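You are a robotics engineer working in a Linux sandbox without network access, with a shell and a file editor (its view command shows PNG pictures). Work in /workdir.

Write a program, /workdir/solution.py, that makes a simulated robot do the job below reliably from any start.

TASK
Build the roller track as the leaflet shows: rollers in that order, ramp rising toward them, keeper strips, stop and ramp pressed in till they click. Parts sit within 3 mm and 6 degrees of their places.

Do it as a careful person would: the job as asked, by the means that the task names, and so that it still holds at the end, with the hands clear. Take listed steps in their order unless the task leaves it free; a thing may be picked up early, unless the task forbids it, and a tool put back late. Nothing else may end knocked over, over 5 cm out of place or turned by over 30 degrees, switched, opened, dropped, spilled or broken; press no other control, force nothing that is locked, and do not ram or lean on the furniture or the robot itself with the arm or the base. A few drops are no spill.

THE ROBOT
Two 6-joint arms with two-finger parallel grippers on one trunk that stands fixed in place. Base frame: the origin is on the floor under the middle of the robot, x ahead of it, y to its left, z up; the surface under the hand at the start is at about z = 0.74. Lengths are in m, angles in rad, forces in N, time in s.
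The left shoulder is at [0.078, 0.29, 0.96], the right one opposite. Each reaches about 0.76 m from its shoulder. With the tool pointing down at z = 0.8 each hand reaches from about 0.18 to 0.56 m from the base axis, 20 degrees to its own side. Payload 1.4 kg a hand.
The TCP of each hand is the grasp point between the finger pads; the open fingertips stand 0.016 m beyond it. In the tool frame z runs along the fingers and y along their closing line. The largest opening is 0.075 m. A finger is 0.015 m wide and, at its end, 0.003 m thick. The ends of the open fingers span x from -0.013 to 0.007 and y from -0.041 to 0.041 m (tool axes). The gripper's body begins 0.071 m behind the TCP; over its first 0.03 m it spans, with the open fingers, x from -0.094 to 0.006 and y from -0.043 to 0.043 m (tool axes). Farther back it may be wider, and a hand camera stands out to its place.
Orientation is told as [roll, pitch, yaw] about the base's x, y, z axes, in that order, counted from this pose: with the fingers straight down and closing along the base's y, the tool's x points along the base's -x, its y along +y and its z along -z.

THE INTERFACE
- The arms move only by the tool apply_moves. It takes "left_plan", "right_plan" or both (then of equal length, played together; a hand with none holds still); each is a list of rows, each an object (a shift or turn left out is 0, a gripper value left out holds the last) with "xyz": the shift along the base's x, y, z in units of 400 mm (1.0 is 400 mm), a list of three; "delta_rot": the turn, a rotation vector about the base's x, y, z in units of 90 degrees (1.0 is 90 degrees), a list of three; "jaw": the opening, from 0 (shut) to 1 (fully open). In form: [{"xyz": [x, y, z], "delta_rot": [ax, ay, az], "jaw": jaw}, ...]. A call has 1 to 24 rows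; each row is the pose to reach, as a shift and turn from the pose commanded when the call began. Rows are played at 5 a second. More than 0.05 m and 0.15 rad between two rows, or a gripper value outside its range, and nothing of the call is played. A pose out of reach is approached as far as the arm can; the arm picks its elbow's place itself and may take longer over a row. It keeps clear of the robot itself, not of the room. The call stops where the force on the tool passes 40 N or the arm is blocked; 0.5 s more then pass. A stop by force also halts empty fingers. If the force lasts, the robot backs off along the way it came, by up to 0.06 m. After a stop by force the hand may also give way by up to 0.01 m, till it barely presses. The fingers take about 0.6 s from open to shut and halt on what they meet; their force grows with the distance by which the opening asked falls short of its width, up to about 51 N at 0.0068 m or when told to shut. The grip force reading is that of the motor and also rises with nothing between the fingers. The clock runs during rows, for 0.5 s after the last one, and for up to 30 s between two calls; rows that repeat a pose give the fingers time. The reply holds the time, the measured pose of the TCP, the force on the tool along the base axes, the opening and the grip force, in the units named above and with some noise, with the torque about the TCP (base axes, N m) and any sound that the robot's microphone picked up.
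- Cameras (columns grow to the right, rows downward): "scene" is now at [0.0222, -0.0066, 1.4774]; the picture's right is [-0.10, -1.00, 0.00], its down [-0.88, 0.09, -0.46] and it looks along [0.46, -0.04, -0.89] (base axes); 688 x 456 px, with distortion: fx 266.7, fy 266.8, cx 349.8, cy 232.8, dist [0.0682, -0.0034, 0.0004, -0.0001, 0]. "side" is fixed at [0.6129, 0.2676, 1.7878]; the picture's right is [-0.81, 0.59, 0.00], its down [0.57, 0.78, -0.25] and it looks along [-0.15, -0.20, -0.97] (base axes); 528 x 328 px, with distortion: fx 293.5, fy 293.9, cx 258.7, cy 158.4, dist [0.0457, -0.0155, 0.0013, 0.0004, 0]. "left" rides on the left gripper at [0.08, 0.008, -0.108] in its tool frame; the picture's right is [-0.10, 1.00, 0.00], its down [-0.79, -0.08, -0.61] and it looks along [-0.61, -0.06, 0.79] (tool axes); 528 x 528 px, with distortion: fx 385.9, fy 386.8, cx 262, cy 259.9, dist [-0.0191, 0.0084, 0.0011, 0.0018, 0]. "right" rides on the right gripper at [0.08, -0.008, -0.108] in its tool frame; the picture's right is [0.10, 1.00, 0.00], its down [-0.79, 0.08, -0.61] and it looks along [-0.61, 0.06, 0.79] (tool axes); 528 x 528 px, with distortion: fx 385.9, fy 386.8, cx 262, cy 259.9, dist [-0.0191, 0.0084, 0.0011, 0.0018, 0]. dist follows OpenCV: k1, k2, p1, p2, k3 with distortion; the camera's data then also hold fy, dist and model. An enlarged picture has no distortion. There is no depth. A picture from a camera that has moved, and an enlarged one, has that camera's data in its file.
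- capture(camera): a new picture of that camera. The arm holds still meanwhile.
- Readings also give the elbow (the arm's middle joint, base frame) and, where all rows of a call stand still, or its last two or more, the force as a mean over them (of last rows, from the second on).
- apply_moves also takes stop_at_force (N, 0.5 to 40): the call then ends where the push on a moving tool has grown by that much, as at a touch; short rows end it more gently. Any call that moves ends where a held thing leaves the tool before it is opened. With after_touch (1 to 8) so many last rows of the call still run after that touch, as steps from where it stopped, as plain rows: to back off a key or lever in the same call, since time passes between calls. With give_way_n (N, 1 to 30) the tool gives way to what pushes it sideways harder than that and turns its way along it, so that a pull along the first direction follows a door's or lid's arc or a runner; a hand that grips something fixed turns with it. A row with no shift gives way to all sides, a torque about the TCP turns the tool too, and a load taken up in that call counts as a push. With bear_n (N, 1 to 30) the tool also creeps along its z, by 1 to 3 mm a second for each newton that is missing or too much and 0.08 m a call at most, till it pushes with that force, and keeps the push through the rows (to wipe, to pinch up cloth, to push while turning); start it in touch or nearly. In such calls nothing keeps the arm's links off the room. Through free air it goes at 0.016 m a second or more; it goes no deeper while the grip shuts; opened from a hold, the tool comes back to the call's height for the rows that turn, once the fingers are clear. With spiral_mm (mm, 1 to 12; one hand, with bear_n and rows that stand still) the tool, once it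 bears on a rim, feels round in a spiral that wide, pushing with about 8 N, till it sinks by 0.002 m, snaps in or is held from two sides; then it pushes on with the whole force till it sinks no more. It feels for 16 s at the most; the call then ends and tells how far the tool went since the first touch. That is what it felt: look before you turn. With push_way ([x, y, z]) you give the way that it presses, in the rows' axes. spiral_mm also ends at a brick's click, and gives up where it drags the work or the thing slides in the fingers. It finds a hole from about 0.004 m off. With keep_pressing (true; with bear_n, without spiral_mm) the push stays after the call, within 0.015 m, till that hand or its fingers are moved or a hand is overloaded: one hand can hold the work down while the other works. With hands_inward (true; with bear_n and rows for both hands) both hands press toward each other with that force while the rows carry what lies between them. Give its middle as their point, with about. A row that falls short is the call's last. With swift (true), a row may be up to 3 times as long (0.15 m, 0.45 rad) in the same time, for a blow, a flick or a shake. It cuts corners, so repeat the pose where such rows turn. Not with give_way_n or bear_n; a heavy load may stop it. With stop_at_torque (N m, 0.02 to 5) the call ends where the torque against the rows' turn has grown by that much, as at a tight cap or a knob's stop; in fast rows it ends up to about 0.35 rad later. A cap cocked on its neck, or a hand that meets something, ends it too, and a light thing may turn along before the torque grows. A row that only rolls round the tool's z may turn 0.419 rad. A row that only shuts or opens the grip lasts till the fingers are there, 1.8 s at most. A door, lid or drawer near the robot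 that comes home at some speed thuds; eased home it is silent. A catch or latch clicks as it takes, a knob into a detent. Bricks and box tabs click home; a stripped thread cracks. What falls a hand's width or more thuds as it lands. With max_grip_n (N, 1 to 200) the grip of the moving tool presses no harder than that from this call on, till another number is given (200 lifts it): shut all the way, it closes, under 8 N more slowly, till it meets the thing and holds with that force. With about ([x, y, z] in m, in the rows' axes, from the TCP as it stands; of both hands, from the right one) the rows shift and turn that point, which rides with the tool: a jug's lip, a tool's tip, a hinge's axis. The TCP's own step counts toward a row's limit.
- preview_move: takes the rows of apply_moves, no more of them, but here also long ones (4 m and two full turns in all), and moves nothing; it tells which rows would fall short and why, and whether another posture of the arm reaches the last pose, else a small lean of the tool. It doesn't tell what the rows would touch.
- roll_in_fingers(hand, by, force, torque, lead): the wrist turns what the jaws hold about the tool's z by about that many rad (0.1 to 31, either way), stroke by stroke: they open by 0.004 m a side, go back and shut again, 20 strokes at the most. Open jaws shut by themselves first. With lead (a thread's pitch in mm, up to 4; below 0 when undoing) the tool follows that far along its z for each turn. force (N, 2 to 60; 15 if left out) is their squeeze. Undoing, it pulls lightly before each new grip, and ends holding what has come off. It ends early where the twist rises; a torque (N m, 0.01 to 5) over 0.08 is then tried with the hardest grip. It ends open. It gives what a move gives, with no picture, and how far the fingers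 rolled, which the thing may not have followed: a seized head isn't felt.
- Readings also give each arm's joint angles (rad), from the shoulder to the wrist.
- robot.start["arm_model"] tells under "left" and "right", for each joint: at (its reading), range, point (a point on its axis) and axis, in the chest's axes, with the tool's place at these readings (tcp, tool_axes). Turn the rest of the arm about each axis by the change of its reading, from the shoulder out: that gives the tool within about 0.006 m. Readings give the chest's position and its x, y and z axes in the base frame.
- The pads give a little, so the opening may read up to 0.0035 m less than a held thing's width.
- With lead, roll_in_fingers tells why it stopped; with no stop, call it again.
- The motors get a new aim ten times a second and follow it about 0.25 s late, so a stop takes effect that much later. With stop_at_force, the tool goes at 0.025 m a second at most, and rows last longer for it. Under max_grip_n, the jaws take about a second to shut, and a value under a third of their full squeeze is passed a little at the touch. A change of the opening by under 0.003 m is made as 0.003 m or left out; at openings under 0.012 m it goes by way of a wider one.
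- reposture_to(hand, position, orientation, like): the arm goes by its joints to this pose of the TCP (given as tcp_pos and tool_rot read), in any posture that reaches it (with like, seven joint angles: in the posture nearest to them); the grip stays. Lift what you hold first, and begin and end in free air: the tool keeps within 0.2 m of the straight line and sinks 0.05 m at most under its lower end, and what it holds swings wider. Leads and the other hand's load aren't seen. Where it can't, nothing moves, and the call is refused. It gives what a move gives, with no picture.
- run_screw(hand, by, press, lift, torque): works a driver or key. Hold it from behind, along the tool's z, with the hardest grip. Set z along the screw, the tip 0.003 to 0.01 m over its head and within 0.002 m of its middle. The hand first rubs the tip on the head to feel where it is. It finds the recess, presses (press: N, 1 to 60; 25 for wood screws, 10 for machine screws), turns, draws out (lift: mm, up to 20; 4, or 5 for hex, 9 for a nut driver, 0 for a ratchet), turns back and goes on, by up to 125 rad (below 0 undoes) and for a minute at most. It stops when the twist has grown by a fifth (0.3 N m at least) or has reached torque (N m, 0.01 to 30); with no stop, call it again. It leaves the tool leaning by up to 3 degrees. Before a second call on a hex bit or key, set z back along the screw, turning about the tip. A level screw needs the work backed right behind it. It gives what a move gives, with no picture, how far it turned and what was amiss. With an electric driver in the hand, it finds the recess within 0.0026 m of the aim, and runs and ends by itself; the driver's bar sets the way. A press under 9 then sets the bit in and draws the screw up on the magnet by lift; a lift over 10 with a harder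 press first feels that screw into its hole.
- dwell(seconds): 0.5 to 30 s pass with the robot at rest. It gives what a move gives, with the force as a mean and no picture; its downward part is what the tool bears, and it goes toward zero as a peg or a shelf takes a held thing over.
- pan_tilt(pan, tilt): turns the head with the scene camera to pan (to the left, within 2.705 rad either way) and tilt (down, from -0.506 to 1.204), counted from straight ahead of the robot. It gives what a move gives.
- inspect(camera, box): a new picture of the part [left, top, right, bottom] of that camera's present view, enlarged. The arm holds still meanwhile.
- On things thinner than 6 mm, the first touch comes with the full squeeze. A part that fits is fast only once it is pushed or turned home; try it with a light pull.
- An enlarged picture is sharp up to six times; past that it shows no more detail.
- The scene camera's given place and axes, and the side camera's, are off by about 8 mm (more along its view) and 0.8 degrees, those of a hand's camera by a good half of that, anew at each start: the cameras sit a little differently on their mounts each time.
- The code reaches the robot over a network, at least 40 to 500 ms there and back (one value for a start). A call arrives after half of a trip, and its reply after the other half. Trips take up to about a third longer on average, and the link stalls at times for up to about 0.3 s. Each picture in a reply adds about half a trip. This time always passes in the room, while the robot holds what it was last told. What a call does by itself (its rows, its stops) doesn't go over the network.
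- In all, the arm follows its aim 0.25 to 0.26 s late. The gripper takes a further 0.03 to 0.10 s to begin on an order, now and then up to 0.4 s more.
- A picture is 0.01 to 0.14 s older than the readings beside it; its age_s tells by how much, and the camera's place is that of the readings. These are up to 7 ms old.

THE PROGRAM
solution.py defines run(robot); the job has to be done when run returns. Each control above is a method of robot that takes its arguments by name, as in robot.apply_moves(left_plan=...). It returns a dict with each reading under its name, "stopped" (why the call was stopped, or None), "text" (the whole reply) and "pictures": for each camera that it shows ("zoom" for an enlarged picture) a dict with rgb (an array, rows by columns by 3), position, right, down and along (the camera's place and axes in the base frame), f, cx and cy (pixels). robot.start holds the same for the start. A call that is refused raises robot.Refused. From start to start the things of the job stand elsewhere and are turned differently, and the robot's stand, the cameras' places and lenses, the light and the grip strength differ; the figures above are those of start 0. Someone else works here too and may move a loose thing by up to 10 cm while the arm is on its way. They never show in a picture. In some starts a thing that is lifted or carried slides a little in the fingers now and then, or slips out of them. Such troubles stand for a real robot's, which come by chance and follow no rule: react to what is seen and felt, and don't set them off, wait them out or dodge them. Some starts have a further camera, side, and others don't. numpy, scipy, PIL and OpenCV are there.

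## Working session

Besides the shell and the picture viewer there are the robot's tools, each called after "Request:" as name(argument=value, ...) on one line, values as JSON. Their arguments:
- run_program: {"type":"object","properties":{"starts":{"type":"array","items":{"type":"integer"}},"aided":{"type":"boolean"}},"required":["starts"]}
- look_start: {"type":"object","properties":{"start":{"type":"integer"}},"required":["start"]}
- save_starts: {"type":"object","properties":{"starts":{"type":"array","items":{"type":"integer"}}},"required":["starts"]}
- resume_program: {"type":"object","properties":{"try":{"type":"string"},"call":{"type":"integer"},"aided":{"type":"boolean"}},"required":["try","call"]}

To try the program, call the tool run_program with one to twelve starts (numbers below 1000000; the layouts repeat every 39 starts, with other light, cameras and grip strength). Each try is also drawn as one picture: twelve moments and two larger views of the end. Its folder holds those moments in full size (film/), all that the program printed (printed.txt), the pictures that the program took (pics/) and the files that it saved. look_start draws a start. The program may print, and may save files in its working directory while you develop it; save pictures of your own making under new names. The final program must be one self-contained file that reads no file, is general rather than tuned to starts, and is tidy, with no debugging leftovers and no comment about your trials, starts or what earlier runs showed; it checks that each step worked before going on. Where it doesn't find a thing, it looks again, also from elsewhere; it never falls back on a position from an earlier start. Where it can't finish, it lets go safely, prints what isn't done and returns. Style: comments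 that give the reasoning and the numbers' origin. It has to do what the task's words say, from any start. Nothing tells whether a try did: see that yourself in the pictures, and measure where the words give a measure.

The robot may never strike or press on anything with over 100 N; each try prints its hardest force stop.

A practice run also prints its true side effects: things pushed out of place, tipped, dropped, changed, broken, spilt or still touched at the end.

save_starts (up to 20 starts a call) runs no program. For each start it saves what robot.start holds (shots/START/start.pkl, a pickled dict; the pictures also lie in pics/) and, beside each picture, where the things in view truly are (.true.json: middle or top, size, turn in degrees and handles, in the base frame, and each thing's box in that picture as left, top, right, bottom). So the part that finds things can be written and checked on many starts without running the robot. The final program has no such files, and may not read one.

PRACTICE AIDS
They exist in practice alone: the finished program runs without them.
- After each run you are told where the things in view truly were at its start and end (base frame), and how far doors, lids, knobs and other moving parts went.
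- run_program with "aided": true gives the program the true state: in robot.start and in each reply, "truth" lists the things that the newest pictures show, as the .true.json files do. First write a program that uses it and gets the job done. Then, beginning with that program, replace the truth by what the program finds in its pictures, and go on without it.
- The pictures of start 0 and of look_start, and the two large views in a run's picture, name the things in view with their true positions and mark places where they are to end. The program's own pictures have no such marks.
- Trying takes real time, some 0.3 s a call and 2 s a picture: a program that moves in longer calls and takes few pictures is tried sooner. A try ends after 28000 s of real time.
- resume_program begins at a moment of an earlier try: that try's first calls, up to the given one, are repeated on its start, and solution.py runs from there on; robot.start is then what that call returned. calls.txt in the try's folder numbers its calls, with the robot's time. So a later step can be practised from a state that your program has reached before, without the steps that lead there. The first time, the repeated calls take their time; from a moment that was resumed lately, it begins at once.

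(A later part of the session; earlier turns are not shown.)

```bash
cd /workdir; ls; wc -l src/* dev/*
```

```text
dev
pics
runs
shots
solution.py
src
start0
   110 src/10_geom.py
    53 src/15_arm.py
   101 src/20_shape.py
   133 src/25_parts.py
   257 src/30_vision.py
   123 src/40_things.py
   244 src/45_survey.py
    93 src/50_terrain.py
   216 src/55_arm.py
   103 src/60_calibration.py
    91 src/62_grasps.py
   154 src/65_plan.py
   124 src/70_bench.py
    89 src/75_sight.py
   221 src/80_work.py
    91 dev/base0.py
     5 dev/build.sh
  2263 dev/cal.pkl
    31 dev/ch.pkl
    40 dev/dbg.py
    34 dev/e1.py
    22 dev/e2.py
    43 dev/e3.py
    21 dev/e4.py
    29 dev/e5.py
   103 dev/ef.py
    48 dev/errmodel.py
    28 dev/f_bench.py
    28 dev/f_finger.py
    30 dev/f_parts.py
    33 dev/f_rack.py
    38 dev/fitdim.py
    20 dev/kin0.py
    27 dev/layouts.py
    18 dev/lib.py
    16 dev/mont.py
    21 dev/offline.py
    16 dev/show.py
     6 dev/sub.py
    15 dev/summ.py
    17 dev/t.py
    17 dev/t_pick.py
    24 dev/t_plan.py
    23 dev/t_survey.py
    11 dev/x_1.py
    26 dev/x_2.py
    19 dev/x_3.py
    25 dev/x_4.py
    18 dev/x_5.py
    21 dev/x_cal.py
  5339 total
```

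```bash
cd /workdir; cat src/10* src/15* src/20* src/25*
```

```text
import time

import cv2
import numpy as np
from scipy.ndimage import distance_transform_edt
from scipy.spatial import ConvexHull
from scipy.spatial.transform import Rotation

MM = 1e-3
DEG = np.pi / 180
HANDS = ("left", "right")
SIDE = {"left": 1, "right": -1}
OTHER = {"left": "right", "right": "left"}
TABLE = 0.74
UP = np.array([0.0, 0.0, 1.0])
DOWN = np.diag([-1.0, 1.0, -1.0])  # tool axes at roll = pitch = yaw = 0


# ---------------------------------------------------------------- rigid motions

def rot(v):
    return cv2.Rodrigues(np.asarray(v, float))[0]


def rot_x(a):
    return rot([a, 0, 0])


def rot_y(a):
    return rot([0, a, 0])


def rot_z(a):
    return rot([0, 0, a])


def log_rot(R):
    return Rotation.from_matrix(R).as_rotvec()


def pose(R=None, p=(0, 0, 0)):
    T = np.eye(4)
    if R is not None:
        T[:3, :3] = R
    T[:3, 3] = p
    return T


def shift(x, y, z):
    return pose(None, (x, y, z))


def inv(T):
    return pose(T[:3, :3].T, -T[:3, :3].T @ T[:3, 3])


def apply(T, P):
    return np.asarray(P) @ T[:3, :3].T + T[:3, 3]


def motion(v):
    """Pose from a small shift v[:3] and a turn v[3:]."""
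    return pose(rot(v[3:]), v[:3])


def log_pose(T):
    return np.r_[T[:3, 3], log_rot(T[:3, :3])]


def skew(p):
    return np.array([[0, -p[2], p[1]], [p[2], 0, -p[0]], [-p[1], p[0], 0]])


def adjoint(T):
    """Carries a small motion from the frame T into T's parent frame."""
    R = T[:3, :3]
    return np.block([[R, skew(T[:3, 3]) @ R], [np.zeros((3, 3)), R]])


def unit(v):
    v = np.asarray(v, float)
    return v / np.maximum(np.linalg.norm(v, axis=-1, keepdims=True), 1e-12)


def norm(v):
    return float(np.linalg.norm(v))


def wrap(a):
    return (a + np.pi) % (2 * np.pi) - np.pi


def apart(A, B):
    """Distance and angle between two poses."""
    return norm(A[:3, 3] - B[:3, 3]), norm(log_rot(A[:3, :3] @ B[:3, :3].T))


def blend(A, B, t):
    turn = log_rot(B[:3, :3] @ A[:3, :3].T)
    return pose(rot(turn * t) @ A[:3, :3], A[:3, 3] + (B[:3, 3] - A[:3, 3]) * t)


def moved(T, d):
    """T shifted by d along the parent's axes."""
    return shift(*d) @ T


def heading(v):
    return float(np.arctan2(v[1], v[0]))


# ---------------------------------------------------------------- the arm's geometry

# Ranges, and the joints' places at zero angles (from robot.start["arm_model"]; the same for both
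# arms but mirrored).
Q_LOW = np.array([-2.583, -1.535, 0.035, -1.535, 0.035, -2.059])
Q_HIGH = np.array([3.019, 2.059, 3.054, 1.535, 3.106, 2.059])
UPPER_ARM, FOREARM, WRIST_LINK = 0.264, float(np.hypot(0.06, 0.245)), 0.074
WRIST_TO_TCP = np.array([0.044, 0.0, 0.1663])  # tool axes
LEAST_BEND = 0.12  # the elbow is never straightened further; that costs 1 mm of reach


def chain(hand, q):
    """Tool pose, and a point on and the direction of each joint's axis, at joint angles q."""
    s = SIDE[hand]
    points = np.array([[0.06, 0.3 * s, 0.96], [0.08, 0.3 * s, 0.96], [0.08, 0.3 * s, 1.224],
                       [0.02, 0.3 * s, 1.469], [0.02, 0.3 * s, 1.543], [0.02, 0.3 * s, 1.543]])
    axes = np.array([[0, 0, -s], [0, 1, 0], [0, 1, 0], [0, 1, 0], [-s, 0, 0], [0, 1, 0]], float)
    T = np.eye(4)
    for i in range(6):
        R = rot(axes[i] * q[i])
        T = T @ pose(R, points[i] - R @ points[i])
        points[i], axes[i] = apply(T, points[i]), T[:3, :3] @ axes[i]
    return T @ pose([[1, 0, 0], [0, 0, -s], [0, s, 0]], [0.064, 0.1337 * s, 1.543]), points, axes


def joint_angles(hand, T):
    """Joint angles for the tool poses T (..., 4, 4), elbow up, and how far the arm could still stretch."""
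    s = SIDE[hand]
    R = T[..., :3, :3]
    W = T[..., :3, 3] - R @ WRIST_TO_TCP - [0.06, 0.3 * s, 0.96]
    swing = np.arctan2(W[..., 1], W[..., 0])
    c, n = np.cos(swing)[..., None], np.sin(swing)[..., None]
    outward, sideways, upward = c * R[..., 0, :] + n * R[..., 1, :], c * R[..., 1, :] - n * R[..., 0, :], R[..., 2, :]
    q5 = np.arccos(np.clip(-s * sideways[..., 2], -1, 1))
    pitch = np.arctan2(outward[..., 2], upward[..., 2]) % (2 * np.pi)
    out = np.hypot(W[..., 0], W[..., 1]) - 0.02 - WRIST_LINK * np.sin(pitch)
    high = W[..., 2] - WRIST_LINK * np.cos(pitch)
    span = np.hypot(out, high)
    bend = np.arccos(np.clip((span ** 2 - UPPER_ARM ** 2 - FOREARM ** 2) / (2 * UPPER_ARM * FOREARM), -1, np.cos(LEAST_BEND)))
    q2 = np.arctan2(out, high) - np.arctan2(FOREARM * np.sin(bend), UPPER_ARM + FOREARM * np.cos(bend))
    q3 = bend + np.arctan2(0.06, 0.245)
    across = np.cos(pitch)[..., None] * outward - np.sin(pitch)[..., None] * upward
    q6 = s * np.arctan2(across[..., 1], across[..., 0])
    return np.stack([-s * swing, q2, q3, pitch - q2 - q3, q5, q6], -1), UPPER_ARM + FOREARM - MM - span


def gravity_torques(hand, q):
    """The joints' loads (N m) under guessed link masses; only their trend with posture matters."""
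    T, P, A = chain(hand, q)
    masses = np.array([0, 1.2, 1.0, 0.4, 0.35, 0.8])
    centres = np.vstack([P[0], (P[1:4] + P[2:5]) / 2, P[4], apply(T, [-0.03, 0, -0.09])])
    return np.array([np.cross(masses[i:] @ (centres[i:] - P[i]), -9.81 * UP) @ A[i] for i in range(6)])

# ---------------------------------------------------------------- shapes

def box(x0, x1, y0, y1, z0, z1):
    return np.array([[x, y, z] for x in (x0, x1) for y in (y0, y1) for z in (z0, z1)], float)


def prism(xz, y0, y1):
    return np.array([[x, y, z] for x, z in xz for y in (y0, y1)], float)


def drum(radius, y0, y1, facets):
    angles = (np.arange(facets) + 0.5) * 2 * np.pi / facets
    return prism(radius * np.c_[np.cos(angles), np.sin(angles)], y0, y1)


def face_planes(V):
    E = ConvexHull(V).equations
    return E[np.unique(np.round(E, 5) + 0.0, axis=0, return_index=True)[1]]


class Shape:
    """A thing as convex solids (they hide and collide) and edges (they show in pictures).

    All is given in mm. An edge may be rounded: then it is the axis of the rounding,
    and the outline that a camera sees lies one radius beside it.
    """

    def __init__(self):
        self.corners, self.planes, self.edges = [], [], []

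    def solid(self, V):
        self.corners.append(V * MM)
        self.planes.append(face_planes(V * MM))

    def line(self, a, b, weight=1.0):
        self.edges.append(np.r_[np.multiply(a, MM), np.multiply(b, MM), np.zeros(7), weight, weight])

    def path(self, points, weight=1.0):
            self.line(a, b, weight)

    def body(self, V, radius=0.0, crease=0.5, keep=None):
        """A convex solid with its own edges; crease weighs those inside its outline."""
        self.solid(V)
        planes = face_planes(V)
        on = np.abs(V @ planes[:, :3].T + planes[:, 3]) < 1e-3
        core = np.array([v + np.linalg.lstsq(planes[o, :3], np.full(o.sum(), -radius), rcond=None)[0]
                         for v, o in zip(V, on)])
        for i in range(len(V)):
            for j in range(i):
                faces = np.flatnonzero(on[i] & on[j])
                if len(faces) == 2 and (keep is None or keep(V[i], V[j])):
                    n1, n2 = planes[faces, :3]
                    inner = crease if n1 @ n2 < 0.85 else 0.0  # facets of a round face don't show
                    self.edges.append(np.r_[core[i] * MM, core[j] * MM, n1, n2, radius * MM, 1.0, inner])

    def done(self):
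        self.edges = np.array(self.edges).reshape(-1, 15)
        self.hull = np.vstack(self.corners)
        self.centres = np.array([V.mean(0) for V in self.corners])
        self.radii = np.array([np.linalg.norm(V - V.mean(0), axis=1).max() for V in self.corners])
        return self

    def skin(self, spacing):
        """Points spread over the solids' faces, about spacing apart, with the corners."""
        points = [self.hull]
        for V, E in zip(self.corners, self.planes):
            for plane in E:
                face = V[np.abs(V @ plane[:3] + plane[3]) < 2e-5]
                axes = np.linalg.svd(face - face.mean(0))[2][:2]
                flat = (face - face[0]) @ axes.T
                a, b = [np.linspace(lo, hi, int((hi - lo) / spacing) + 2) for lo, hi in zip(flat.min(0), flat.max(0))]
                P = face[0] + np.stack(np.meshgrid(a, b), -1).reshape(-1, 2) @ axes
                points.append(P[(P @ E[:, :3].T + E[:, 3]).max(1) < 2e-5])
                ring = face[cv2.convexHull(flat.astype(np.float32), returnPoints=False)[:, 0]]
                points += [np.linspace(p, q, int(norm(q - p) / spacing) + 2) for p, q in zip(ring, np.roll(ring, 1, 0))]
        P = np.vstack(points)
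        P = P[self.gap(P) > -0.2 * MM]
        return P[np.unique(np.round(P / (0.6 * spacing)), axis=0, return_index=True)[1]]

    def hides(self, P, eye, margin):
        """Which of the points P lie behind this shape, grown by margin, as seen from eye."""
        hidden = np.zeros(len(P), bool)
        ray = eye - P
        length = np.einsum("ij,ij->i", ray, ray)
        for E, c, r in zip(self.planes, self.centres, self.radii):
            t = np.clip(np.einsum("ij,ij->i", c - P, ray) / length, 0, 1)
            off = P + ray * t[:, None] - c
            near = np.flatnonzero((np.einsum("ij,ij->i", off, off) < (r + 2 * abs(margin)) ** 2) & ~hidden)
            if len(near):
                a = P[near] @ E[:, :3].T + E[:, 3] - margin
                b = ray[near] @ E[:, :3].T + 1e-12
                t = -a / b
                hidden[near] = np.where(b < 0, t, 0).max(1).clip(0) < np.where(b > 0, t, 1).min(1).clip(None, 1)
        return hidden

    def gap(self, P):
        """Distance of each point from the shape (a lower bound near edges; below 0 inside)."""
        return np.min([(P @ E[:, :3].T + E[:, 3]).max(1) for E in self.planes], axis=0)


# The parts' sizes, in mm, are measured from enlarged pictures of them.
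# Channel frame: origin on the mat under its middle, the arrow points along -x.
NOTCHES = (np.arange(8) - 3.5) * 52


def make_channel():
    s = Shape()
    s.solid(box(-240, 240, -34, 34, 0, 3))
    top = [(-240, 32)]
    for x in NOTCHES:
        top += [(x - 6, 32), (x - 3.4, 29), (x - 3.4, 22), (x + 3.4, 22), (x + 3.4, 29), (x + 6, 32)]
    top.append((240, 32))
    ends = [[(-240, 0), (-240, 32)]]
    for x in NOTCHES:
        ends += [[(x - 3.4, 0), (x - 3.4, 29), (x - 6, 32)], [(x + 3.4, 0), (x + 3.4, 29), (x + 6, 32)]]
    ends.append([(240, 0), (240, 32)])
    for k in (1, -1):
        s.solid(np.array([[x, k * y, z] for x in (-240, 240)
                          for y, z in ((31, 0), (31, 11), (32.4, 14), (34, 14), (34, 0))], float))
        s.solid(box(-240, 240, 22 * k, 25 * k, 0, 22))
        for a, b in zip(ends[::2], ends[1::2]):
            s.solid(prism(a + b, 22 * k, 25 * k))
        for y in (22 * k, 25 * k):
            # Short edges are all that fixes the place along the channel, so they weigh more.
            for (x0, z0), (x1, z1) in zip(top, top[1:]):
                s.line((x0, y, z0), (x1, y, z1), 1.0 if abs(x1 - x0) > 10 else 2.0)
            s.line((-240, y, 3), (240, y, 3), 0.6)
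        for x, z in top:
            s.line((x, 22 * k, z), (x, 25 * k, z), 2.0)
        s.line((-240, 34 * k, 14), (240, 34 * k, 14))
        s.line((-240, 32.4 * k, 14), (240, 32.4 * k, 14), 0.4)
        s.line((-240, 34 * k, 0), (240, 34 * k, 0), 0.3)
        for x in (-206, 0, 206):  # roofed blocks in the groove; a strip goes between two of them
            s.solid(prism([(x - 2, 0), (x - 2, 17), (x, 21), (x + 2, 17), (x + 2, 0)], 25 * k, 31 * k))
        for x in (-240, 240):
            s.path([(x, k * y, z) for y, z in ((34, 0), (34, 14), (32.4, 14))])
            s.path([(x, k * y, z) for y, z in ((31, 3), (25, 3), (25, 32))], 2.0)
            s.line((x, 22 * k, 32), (x, 22 * k, 24), 2.0)
    for x0 in (-240, -213, 204, 237):
        s.solid(box(x0, x0 + 3, -22, 22, 0, 24))
        for x in (x0, x0 + 3):
            s.line((x, -22, 24), (x, 22, 24), 1.5)
            s.line((x, -22, 3), (x, 22, 3), 1.0 if abs(x) < 240 else 0.0)
    s.path([(-200, -15, 3.2), (-200, 15, 3.2), (-80.3, 15, 3.2), (-80.3, -15, 3.2), (-200, -15, 3.2)])
    return s.done()


def make_roller():
    """Origin in its middle, axle along y."""
    s = Shape()
    s.body(drum(18.08, -20, 20, 24), 1.0, 0.3)
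    s.solid(drum(7, -21.5, 21.5, 8))
    s.body(drum(3, -24, 24, 8), 0.0, 0.3)
    return s.done()


def make_strip():
    """Origin under the middle of the web, length along x, head up."""
    s = Shape()
    s.body(box(-101, 101, -2.6, 2.6, 0, 30), 0.9, 0.4)
    s.body(box(-101, 101, -6.6, 6.6, 30, 38), 0.9, 0.4)
    s.edges = [np.r_[e[:13], e[13:] * (1 if abs(e[3] - e[0]) > 0.1 else 3)] for e in s.edges]
    return s.done()


def make_stop():
    """Origin under the middle of the foot; a rubber pad on each face."""
    s = Shape()
    s.body(box(-11.5, 11.5, -21.6, 21.6, 0, 29.2), 0.5, 0.4)
    s.body(box(-9.5, 9.5, -25, 25, 29.2, 70), 3.6, 0.0)
    s.solid(box(-10.4, 10.4, -17, 17, 45.6, 64))
    for x in (-10.4, 10.4):
        s.path([(x, y, z) for y, z in ((-17, 45.6), (17, 45.6), (17, 64), (-17, 64), (-17, 45.6))], 0.7)
    return s.done()


def make_ramp():
    """Origin under its middle, the high side facing -x."""
    s = Shape()
    s.body(prism([(-14.6, 0), (14.6, 0), (14.6, 29.7), (-14.6, 41)], -21.6, 21.6), 0.7, 0.35)
    return s.done()


RACK_SEATS = [(x, 0, 23) for x in (-99, -33, 33, 99)]
HOLDER_SLOTS = (-25, 25)


def make_rack(full):
    """The rollers lie across it."""
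    s = Shape()
    s.body(box(-130, 130, -36.1, 36.1, 0, 4), 0.8, 0.2)
    for k in (1, -1):
        s.body(box(-115, 115, 22 * k, 27 * k, 4, 26), 0.0, 0.3)
    for seat in RACK_SEATS * full:
        s.body(drum(18.08, -20, 20, 24) + seat, 1.0, 0.2)
    return s.done()


def make_holder():
    s = Shape()
    s.body(box(-42.2, 42.2, -85.3, 85.3, 0, 4), 0.8, 0.2)
    for x in HOLDER_SLOTS:
        for j, k in ((1, 1), (1, -1), (-1, 1), (-1, -1)):
            s.body(box(x + 3.4 * j, x + 8.8 * j, 54 * k, 66 * k, 4, 15.5), 0.7, 0.4)
    return s.done()


CHANNEL, ROLLER, STRIP, STOP, RAMP = make_channel(), make_roller(), make_strip(), make_stop(), make_ramp()
RACK, FULL_RACK, HOLDER = make_rack(False), make_rack(True), make_holder()

# A finger's sections in the tool frame: z, x from, x to, y from, y to (y from the pad's plane).
FINGER = [(15.8, -7, 5.7, 0, 2.7), (-12.5, -30.6, 7, 0.8, 6.6), (-34, -56, 8.1, 1.8, 14.4),
          (-48, -95, 8.7, 2.4, 23), (-71, -95, 9.3, 2.8, 23)]
TIP = FINGER[0][0] * MM
FULL_GAP = 0.075


def make_gripper(gap):
    """Fingers, body, motor and camera. Its edges are the fingers' outline as their own camera sees it."""
    s = Shape()
    g = gap / 2 / MM
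    for k in (1, -1):
        cuts = [[[x, k * (g + y), z] for x in (x0, x1) for y in (y0, y1)] for z, x0, x1, y0, y1 in FINGER]
        for a, b in zip(cuts, cuts[1:]):
            s.solid(np.array(a + b))
        s.path([(x, k * (g + y), z) for x, y, z in ((-7, 0, 15.8), (5.7, 0, 15.8), (5.7, 2.7, 15.8))], 2.0)
        s.path([(x, k * (g + y), z) for x, y, z in ((5.7, 2.7, 15.8), (7, 6.6, -12.5), (9.1, 22.1, -55.3))])
        s.path([(x, k * (g + y), z) for x, y, z in ((-7, 0, 15.8), (-30.6, 0.8, -12.5), (-39, 1.3, -22.6))])
    s.solid(box(-95, 9, -43, 43, -88, -61))
    s.solid(drum(32, -200, -88, 8)[:, [0, 2, 1]] - [44, 0, 0])
    s.solid(box(9, 108, -22, 22, -140, -98))  # the camera on its rod
    return s.done()
```

```bash
cd /workdir; cat src/30* src/40*
```

```text
# ---------------------------------------------------------------- pictures

BINS = 8  # edge directions told apart in the coarse search
MAT_RGB = np.array([0.6, 0.94, 1.0])  # the mat's colour in a light that makes the white rollers grey


class Picture:
    """One picture with its camera: projection, and maps of where edges lie."""

    def __init__(self, data, camera):
        self.rgb = data["rgb"]
        self.camera = camera
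        self.size = np.array(self.rgb.shape[1::-1])
        self.f = np.array([data["f"], data.get("fy", data["f"])], float)
        self.c = np.array([data["cx"], data["cy"]], float)
        self.dist = None if data.get("dist") is None else np.array(data["dist"], float)
        axes = np.array([data["right"], data["down"], data["along"]]).T
        self.told = pose(Rotation.from_matrix(axes).as_matrix(), data["position"])
        # The root evens out contrast, so that black parts keep their edges.
        self.tone = cv2.GaussianBlur(np.sqrt(self.rgb.astype(np.float32) + 8), (0, 0), 0.8)
        self.at = self.told  # the camera's pose as it is believed to be
        self._nearest = self._grain = self._paints = None

    def project(self, P):
        xy = P[..., :2] / np.maximum(P[..., 2:], 1e-3)
        if self.dist is not None:
            k1, k2, p1, p2, _ = self.dist
            x, y = xy[..., 0], xy[..., 1]
            r = np.minimum(x * x + y * y, 4.0)
            d = 1 + r * (k1 + r * k2)
            xy = np.stack([x * d + 2 * p1 * x * y + p2 * (r + 2 * x * x),
                           y * d + p1 * (r + 2 * y * y) + 2 * p2 * x * y], -1)
        return xy * self.f + self.c

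    def rays(self, u):
        xy = (np.asarray(u, float).reshape(-1, 2) - self.c) / self.f
        if self.dist is not None:
            xy = cv2.undistortPoints(xy[:, None], np.eye(3), self.dist)[:, 0]
        return np.c_[xy, np.ones(len(xy))]

    def inside(self, u, border=0):
        return np.all((u >= border) & (u <= self.size - 1 - border), axis=-1)

    def pixels(self, P):
        """Where points of the base frame show."""
        return self.project(apply(inv(self.at), P))

    def ground(self, u, z):
        """The points at height z that the pixels u show."""
        ray = self.rays(u) @ self.at[:3, :3].T
        return self.at[:3, 3] + ray * (z - self.at[2, 3]) / ray[:, 2:]

    def paint(self, name):
        """Mask of one of the colours on the bench; the limits lie midway between their hues."""
        if self._paints is None:
            rgb = cv2.GaussianBlur(self.rgb, (0, 0), 1.0).astype(np.float32)
            h, s, v = cv2.split(cv2.cvtColor(rgb, cv2.COLOR_RGB2HSV))
            mat = (h > 130) & (h < 210) & (s > 0.17) & (s < 0.6) & (v > 40)
            # The mat is the same in every light, so it serves to take out colour cast and exposure.
            gain = MAT_RGB / (np.median(rgb[mat], axis=0) if mat.mean() > 0.01 else 100 * MAT_RGB)
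            blown = rgb.min(2) > 225
            h, s, v = cv2.split(cv2.cvtColor(rgb * gain.astype(np.float32), cv2.COLOR_RGB2HSV))
            h = (h + 40) % 360 - 40
            green = (h > 155) & (h < 208) & (s > 0.25) & ~blown
            vivid = (s > 0.4) & (v > 0.35)
            self._paints = {
                "mat": green & (v > 0.42), "red": vivid & (h < 8), "orange": vivid & (h >= 8) & (h < 36),
                "yellow": vivid & (h >= 36) & (h < 80), "blue": vivid & (h > 208) & (h < 245),
                "white": ~green & (s < 0.33) & (v > 1.1), "shaded white": ~green & (s < 0.33) & (v > 0.72),
                "black": (v < 0.42) | (~green & ~vivid & (v <= 1.1))}
        return self._paints[name]

    def slopes(self):
        return [cv2.Sobel(self.tone, cv2.CV_32F, *d, scale=1 / 8) for d in ((1, 0), (0, 1))]

    @property
    def grain(self):
        """The slope that noise and the mat's mottle give; an edge must stand out of it."""
        if self._grain is None:
            gx, gy = self.slopes()
            self._grain = max(0.035, float(np.percentile(np.sqrt((gx * gx + gy * gy).sum(2))[::3, ::3], 40)))
        return self._grain

    def nearest_edges(self):
        """For each direction and pixel, the nearest edge pixel of about that direction."""
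        if self._nearest is None:
            gx, gy = self.slopes()
            xx, xy, yy = (gx * gx).sum(2), (gx * gy).sum(2), (gy * gy).sum(2)
            angle = 0.5 * np.arctan2(2 * xy, xx - yy)
            strength = np.sqrt(xx + yy)
            gain = 60 / self.grain
            dx, dy = [np.clip(strength * gain * f(angle), -3e4, 3e4).astype(np.int16) for f in (np.cos, np.sin)]
            edge = cv2.Canny(dx, dy, 130, 240, L2gradient=True) > 0
            self._nearest = np.full((BINS,) + edge.shape + (2,), -999, np.int16)
            for b in range(BINS):
                mask = edge & (np.abs(np.sin(angle - b * np.pi / BINS)) < 0.36)
                if mask.any():
                    label = cv2.distanceTransformWithLabels((~mask).astype(np.uint8), cv2.DIST_L2, 3,
                                                            labelType=cv2.DIST_LABEL_PIXEL)[1]
                    self._nearest[b] = np.argwhere(mask)[:, ::-1].astype(np.int16)[label - 1]
        return self._nearest

    def edge_offsets(self, u, n, reach):
        """How far along the normals n the best edge lies from the pixels u (nan: none)."""
        s = np.arange(-reach - 1.5, reach + 1.51, 0.5)
        along = np.c_[n[:, 1], -n[:, 0]]
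        profile = 0
        for k in (-1.5, 0, 1.5):
            m = (u[:, None] + n[:, None] * s[:, None] + along[:, None] * k).astype(np.float32)
            profile = profile + cv2.remap(self.tone, m[..., 0], m[..., 1], cv2.INTER_LINEAR,
                                          borderMode=cv2.BORDER_REPLICATE) / 3
        g = np.linalg.norm(profile[:, 3:] - profile[:, :-3], axis=2) / 1.5
        s = (s[3:] + s[:-3]) / 2
        mid = g[:, 1:-1]
        peak = (mid >= g[:, 2:]) & (mid > g[:, :-2]) & (mid > 1.8 * self.grain)
        merit = peak * np.minimum(mid / self.grain, 10) * np.exp(-(s[1:-1] / (0.7 * reach)) ** 2)
        j = merit.argmax(1) + 1
        i = np.arange(len(j))
        bend = np.minimum(g[i, j - 1] - 2 * g[i, j] + g[i, j + 1], -1e-6)
        return np.where(merit.max(1) > 0, s[j] + 0.25 * (g[i, j - 1] - g[i, j + 1]) / bend, np.nan)


def outline(pic, shape, T, hiders=(), step=5.0):
    """Points on the edges that show of a shape at T: places, edge directions, weights, outward directions.

    T and the poses of the hiders (shape, pose, margin) are in the camera's frame.
    """
    eye = inv(T)[:3, 3]
    E = shape.edges
    a, d = E[:, :3], E[:, 3:6] - E[:, :3]
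    sight = eye - a - d / 2
    span = np.linalg.norm(np.cross(d, unit(sight)), axis=1) / np.linalg.norm(sight, axis=1) * pic.f[0] / step
    count = np.clip(np.round(span), span > 0.4, 200).astype(int)
    i = np.repeat(np.arange(len(E)), count)
    t = (np.arange(len(i)) - np.repeat(np.cumsum(count) - count, count) + 0.75) / (count[i] + 0.5)
    P, D, E = a[i] + d[i] * t[:, None], unit(d)[i], E[i]
    n1, n2, radius = E[:, 6:9], E[:, 9:12], E[:, 12:13]
    sight = unit(eye - P)
    front1, front2 = [np.einsum("ij,ij->i", n, sight) >= 0 for n in (n1, n2)]
    out = unit(np.cross(D, sight))
    out *= np.sign(np.einsum("ij,ij->i", out, n1 + n2))[:, None]
    rim = front1 != front2
    P = P + radius * np.where(rim[:, None], out, unit(n1 + n2))
    # A rounded edge is tested where the sharp corner of its solid is.
    probe = P + radius * unit(n1 + n2) * 0.75
    w = np.where(rim, E[:, 13], E[:, 14] * front1)
    C = apply(T, P)
    keep = (w > 0) & (C[:, 2] > 0.03) & pic.inside(pic.project(C), 3)
    keep[keep] = ~shape.hides(probe[keep], eye, -0.15 * MM)
    for other, at, margin in hiders:
        back = inv(at)
        keep[keep] = ~other.hides(apply(back, C[keep]), back[:3, 3], margin)
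    return P[keep], D[keep], w[keep], (out * rim[:, None])[keep]


def linearise(pic, P, D, T):
    """Pixels, edge normals, and how a small motion in the shape's frame shifts the edges."""
    C = apply(T, P)
    u = pic.project(C)
    flow = np.stack([(pic.project(C + T[:3, k] * 1e-5) - u) / 1e-5 for k in range(3)], -1)
    t = unit(np.einsum("ijk,ik->ij", flow, D))
    n = np.c_[-t[:, 1], t[:, 0]]
    push = np.einsum("ij,ijk->ik", n, flow)
    return u, n, np.c_[push, np.cross(P, push)]


class Fit:
    """T: pose in the camera's frame. info: what the picture tells of a motion in the shape's
    frame. share: the part of the outline that lies on edges. seen: the outline's length, px."""

    def __init__(self, T, info=None, share=0.0, seen=0.0, strain=0.0):
        self.T, self.share, self.seen, self.strain = T, share, seen, strain
        self.info = np.zeros((6, 6)) if info is None else info


def search(pic, shape, T, spread, hiders, keep):
    """Coarse search round T: the best few distinct values of xi, for poses T * motion(spread @ xi)."""
    P, D, w, _ = outline(pic, shape, T, hiders, 4.0)
    if len(P) < 12:
        return []
    rng = np.random.default_rng(0)
    pick = rng.permutation(len(P))[:350]
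    P, D, w = P[pick], D[pick], w[pick]
    u, n, J = linearise(pic, P, D, T)
    J = J @ spread
    sway = float(np.sqrt(np.mean((J * J).sum(1))))
    if sway < 1.0:
        return [np.zeros(spread.shape[1])]
    bins = np.round(np.arctan2(n[:, 1], n[:, 0]) / np.pi * BINS).astype(int) % BINS
    nearest = pic.nearest_edges()
    P32, top = P.astype(np.float32), pic.size - 1

    def misses(xi, m=len(P)):
        v = xi @ spread.T
        R = (T[:3, :3] @ Rotation.from_rotvec(v[:, 3:]).as_matrix()).astype(np.float32)
        u = pic.project(P32[:m] @ R.transpose(0, 2, 1) + apply(T, v[:, :3])[:, None].astype(np.float32))
        at = np.clip(u + 0.5, 0, top).astype(int)
        return nearest[bins[:m], at[..., 1], at[..., 0]] - u

    def merit(xi, width, m=len(P)):
        miss = (misses(xi, m) ** 2).sum(2)
        return np.exp(-miss / (2 * width ** 2)) @ w[:m] / w[:m].sum() - 0.002 * (xi * xi).sum(1)

    k = spread.shape[1]
    xi = rng.normal(size=(int(np.clip(12 * sway ** 2, 60, 4000)), k)) * 1.2
    xi[0] = 0
    width = float(np.clip(sway / 4, 1.5, 7))
    xi = xi[np.argsort(-merit(xi, width, min(len(P), 160)))[:int(np.clip(5 * sway, 12, 90))]]
    for width in np.geomspace(width, 1.0, 9):
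        miss = misses(xi)
        weight = w / (1 + (miss * miss).sum(2) / width ** 2) ** 2 / (width ** 2 * len(P) / 60)
        JW = J.T * weight[:, None]
        pull = JW @ (miss * n).sum(2)[..., None] - xi[..., None]
        xi = xi + np.linalg.solve(JW @ J + np.eye(k), pull)[..., 0]
    best = []
    for x in xi[np.argsort(-merit(xi, 1.0))]:
        if all(np.sqrt(np.mean((J @ (x - y)) ** 2)) > 1.2 for y in best):
            best.append(x)
        if len(best) == keep:
            break
    return best


def refine(pic, shape, T0, spread, xi, hiders, reaches=(3.0, 2.0, 1.5)):
    """Pull the outline onto the edges next to it, to a fraction of a pixel."""
    P, D, w, out = outline(pic, shape, T0 @ motion(spread @ xi), hiders, 4.0)
    if len(P) < 12:
        return Fit(T0)
    # Neighbouring points err alike, so a whole outline counts as 40 independent ones at most.
    trust = 1 / (0.3 ** 2 * max(1.0, w.sum() / 40))
    # Blur makes a thing look a little fatter or thinner; that must not be taken for distance.
    x = np.r_[xi, 0]
    for reach in reaches:
        u, n, J = linearise(pic, P, D, T0 @ motion(spread @ x[:-1]))
        A = np.c_[J @ spread, 0.3 * np.sign((J[:, :3] * out).sum(1))]
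        miss = pic.edge_offsets(u, n, reach) - A[:, -1] * x[-1]
        found = np.isfinite(miss)
        miss, step = np.nan_to_num(miss), np.zeros(len(x))
        for _ in range(3):
            weight = found * w * trust / (1 + ((miss - A @ step) / (0.4 * reach)) ** 2)
            step = np.linalg.solve((A.T * weight) @ A + np.eye(len(x)), (A.T * weight) @ miss - x)
        x = x + step
    share = (found * w * np.exp(-0.5 * ((miss - A @ step) / 0.7) ** 2)).sum() / w.sum()
    fat = (J.T * weight) @ A[:, -1]
    info = (J.T * weight) @ J - np.outer(fat, fat) / (1 + weight @ A[:, -1] ** 2)
    return Fit(T0 @ motion(spread @ x[:-1]), info, share, 4.0 * w.sum(), float(x @ x))


def fit_shape(pic, shape, T, spread, hiders=(), keep=3):
    """The pose near T that best explains the picture.

    spread (6 x k) holds the standard motions, in the shape's frame, by which T may be off.
    """
    fits = [refine(pic, shape, T, spread, xi, hiders) for xi in search(pic, shape, T, spread, hiders, keep)]
    return max(fits, key=lambda f: f.share - 0.002 * f.strain, default=Fit(T))


# ---------------------------------------------------------------- the things on the bench

def resting(shape, down):
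    """Pose of a shape that lies on the plane z = 0 with its direction `down` downward, centred."""
    down = unit(down)
    axis = np.cross(down, -UP)
    R = rot(unit(axis) * np.arccos(-down[2])) if norm(axis) > 1e-6 else rot_x(np.pi * (down[2] > 0))
    P = shape.hull @ R.T
    return pose(R, -np.r_[(P.min(0) + P.max(0))[:2] / 2, P[:, 2].min()])


class Kind:
    """downs: the directions in the part's frame that can point down when it rests.
    twins: the turns that leave it looking the same."""

    def __init__(self, name, shape, paints, downs=((0, 0, -1),), twins=(np.eye(4),)):
        self.name, self.shape, self.paints, self.twins = name, shape, paints, twins
        self.rests = [resting(shape, d) for d in downs]
        self.middle = (shape.hull.min(0) + shape.hull.max(0)) / 2
        self.skin = shape.skin(0.003)
        self.round = shape is ROLLER


HALF_TURN = pose(rot_z(np.pi))
EITHER_WAY = (np.eye(4), HALF_TURN)
SPINS = [way @ pose(rot_y(a * DEG)) for way in EITHER_WAY for a in range(-40, 41, 10)]
ROLLERS = {paints[0]: Kind(paints[0] + " roller", ROLLER, paints, twins=SPINS)
           for paints in (["blue"], ["red"], ["white", "shaded white"])}
# A lying strip rests on its head's side and its web's edge: 4 mm over 30 mm.
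KEEPER = Kind("keeper strip", STRIP, ["orange"], [(0, 0, -1), (0, -30, -4), (0, 0, 1)], EITHER_WAY)
CARTON_STOP = Kind("stop", STOP, ["yellow", "black"], [(0, 0, -1), (1, 0, 0.03), (0, 1, -0.1), (0, 0, 1)], EITHER_WAY)
ENTRY_RAMP = Kind("ramp", RAMP, ["black"], [(0, 0, -1), (-1, 0, 0), (1, 0, 0), (0, 1, 0), (0, -1, 0), (11.3, 0, 29.2)])
TRACK = Kind("channel", CHANNEL, ["white"])
ROLLER_RACK = Kind("rack", RACK, ["black"])
STRIP_HOLDER = Kind("holder", HOLDER, ["black"])


class Thing:
    """A thing and its pose in the base frame. seat: its place in the channel's frame, once there."""

    def __init__(self, kind, T, score=0.0):
        self.kind, self.shape, self.T, self.score = kind, kind.shape, T, score
        self.seat = None

    @property
    def middle(self):
        return apply(self.T, self.kind.middle)


def hiders_in(pic, things, margin=0.5 * MM):
    back = inv(pic.at)
    return [(t.shape, back @ t.T, margin) for t in things]


def painted(pic, kind, T, hiders):
    """The share of what shows of a part at T (camera's frame) that has its colour, and how much shows."""
    P = kind.skin[::3]
    eye = inv(T)[:3, 3]
    C = apply(T, P[~kind.shape.hides(P, eye, -0.3 * MM)])
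    count = len(C)
    C = C[(C[:, 2] > 0.03) & pic.inside(pic.project(C), 1)]
    for other, at, margin in hiders:
        back = inv(at)
        C = C[~other.hides(apply(back, C), back[:3, 3], margin + 0.5 * MM)]
    if len(C) < 8:
        return 0.0, 0.0
    u = pic.project(C)
    u = np.round(u + unit(pic.project(apply(T, kind.middle)) - u) * 1.5).astype(int).clip(0, pic.size - 1)
    hit = np.any([pic.paint(p)[u[:, 1], u[:, 0]] for p in kind.paints], axis=0)
    return float(hit.mean()), len(C) / count


def play(kind, T, shift_sd, turn_sd, axes=np.eye(3), pivot=None):
    """Spread for a part at T that may be off along and about `axes`, turning about its middle or the pivot."""
    frame = pose(T[:3, :3].T @ axes, kind.middle if pivot is None else apply(inv(T), pivot))
    spread = adjoint(frame) * np.r_[np.broadcast_to(shift_sd, 3), np.broadcast_to(turn_sd, 3)]
    if kind.round:
        spread[4] = 0  # a roller's spin doesn't show
    return spread


def silhouette(pic, shape, T, canvas, value=1):
    """Paint a shape at T (base frame) into a canvas of the picture's size."""
    for V in shape.corners:
        u = np.round(pic.pixels(apply(T, V)) * 8).astype(np.int32)
        cv2.fillConvexPoly(canvas, cv2.convexHull(u), value, shift=3)
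    return canvas


def cradles(things):
    """The poses in which racks and channel can hold a roller."""
    seats = {ROLLER_RACK: RACK_SEATS, TRACK: [(x, 0, 25) for x in NOTCHES]}
    return [t.T @ shift(*np.multiply(p, MM)) for t in things for p in seats.get(t.kind, ())]


def grounded(kind, T, eye, others):
    """One picture tells little of distance: slide the part along the line of sight to the
    lowest place where it lies on the mat or on the other things."""
    middle = apply(T, kind.middle)
    ray = (eye - middle) / (eye - middle)[2]
    if kind.round:
        for seat in cradles(others):
            if norm(middle + ray * (seat[2, 3] - middle[2]) - seat[:3, 3]) < 0.006:
                return seat
    if kind is KEEPER and T[2, 2] > 0.97:
        for slot in [t.T @ pose(rot_z(np.pi / 2), (x * MM, 0, 4 * MM))
                     for t in others if t.kind is STRIP_HOLDER for x in HOLDER_SLOTS]:
            along, across, _ = apply(inv(slot), T[:3, 3] + ray * (slot[2, 3] - T[2, 3]))
            if abs(across) < 0.004 and abs(along) < 0.035 and abs(T[:3, 0] @ slot[:3, 1]) < 0.05:
                return slot @ shift(along, 0, 0)
    P = apply(T, kind.skin)
    lifts = TABLE - P[:, 2].min() + np.arange(0, 0.045, 0.001)
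    P = P[::2] + lifts[:, None, None] * ray
    depth = np.zeros(len(lifts))
    for t in others:
        Q = apply(inv(t.T), P)
        near = np.all((Q > t.shape.hull.min(0)) & (Q < t.shape.hull.max(0)), axis=2)
        gaps = np.zeros(near.shape)
        gaps[near] = t.shape.gap(Q[near])
        depth = np.maximum(depth, -gaps.min(1))
    # An overlap of 1 mm is within the error of the poses.
    return moved(T, ray * lifts[np.argmin(lifts + 15 * np.maximum(depth - MM, 0) + 2 * depth)])
```

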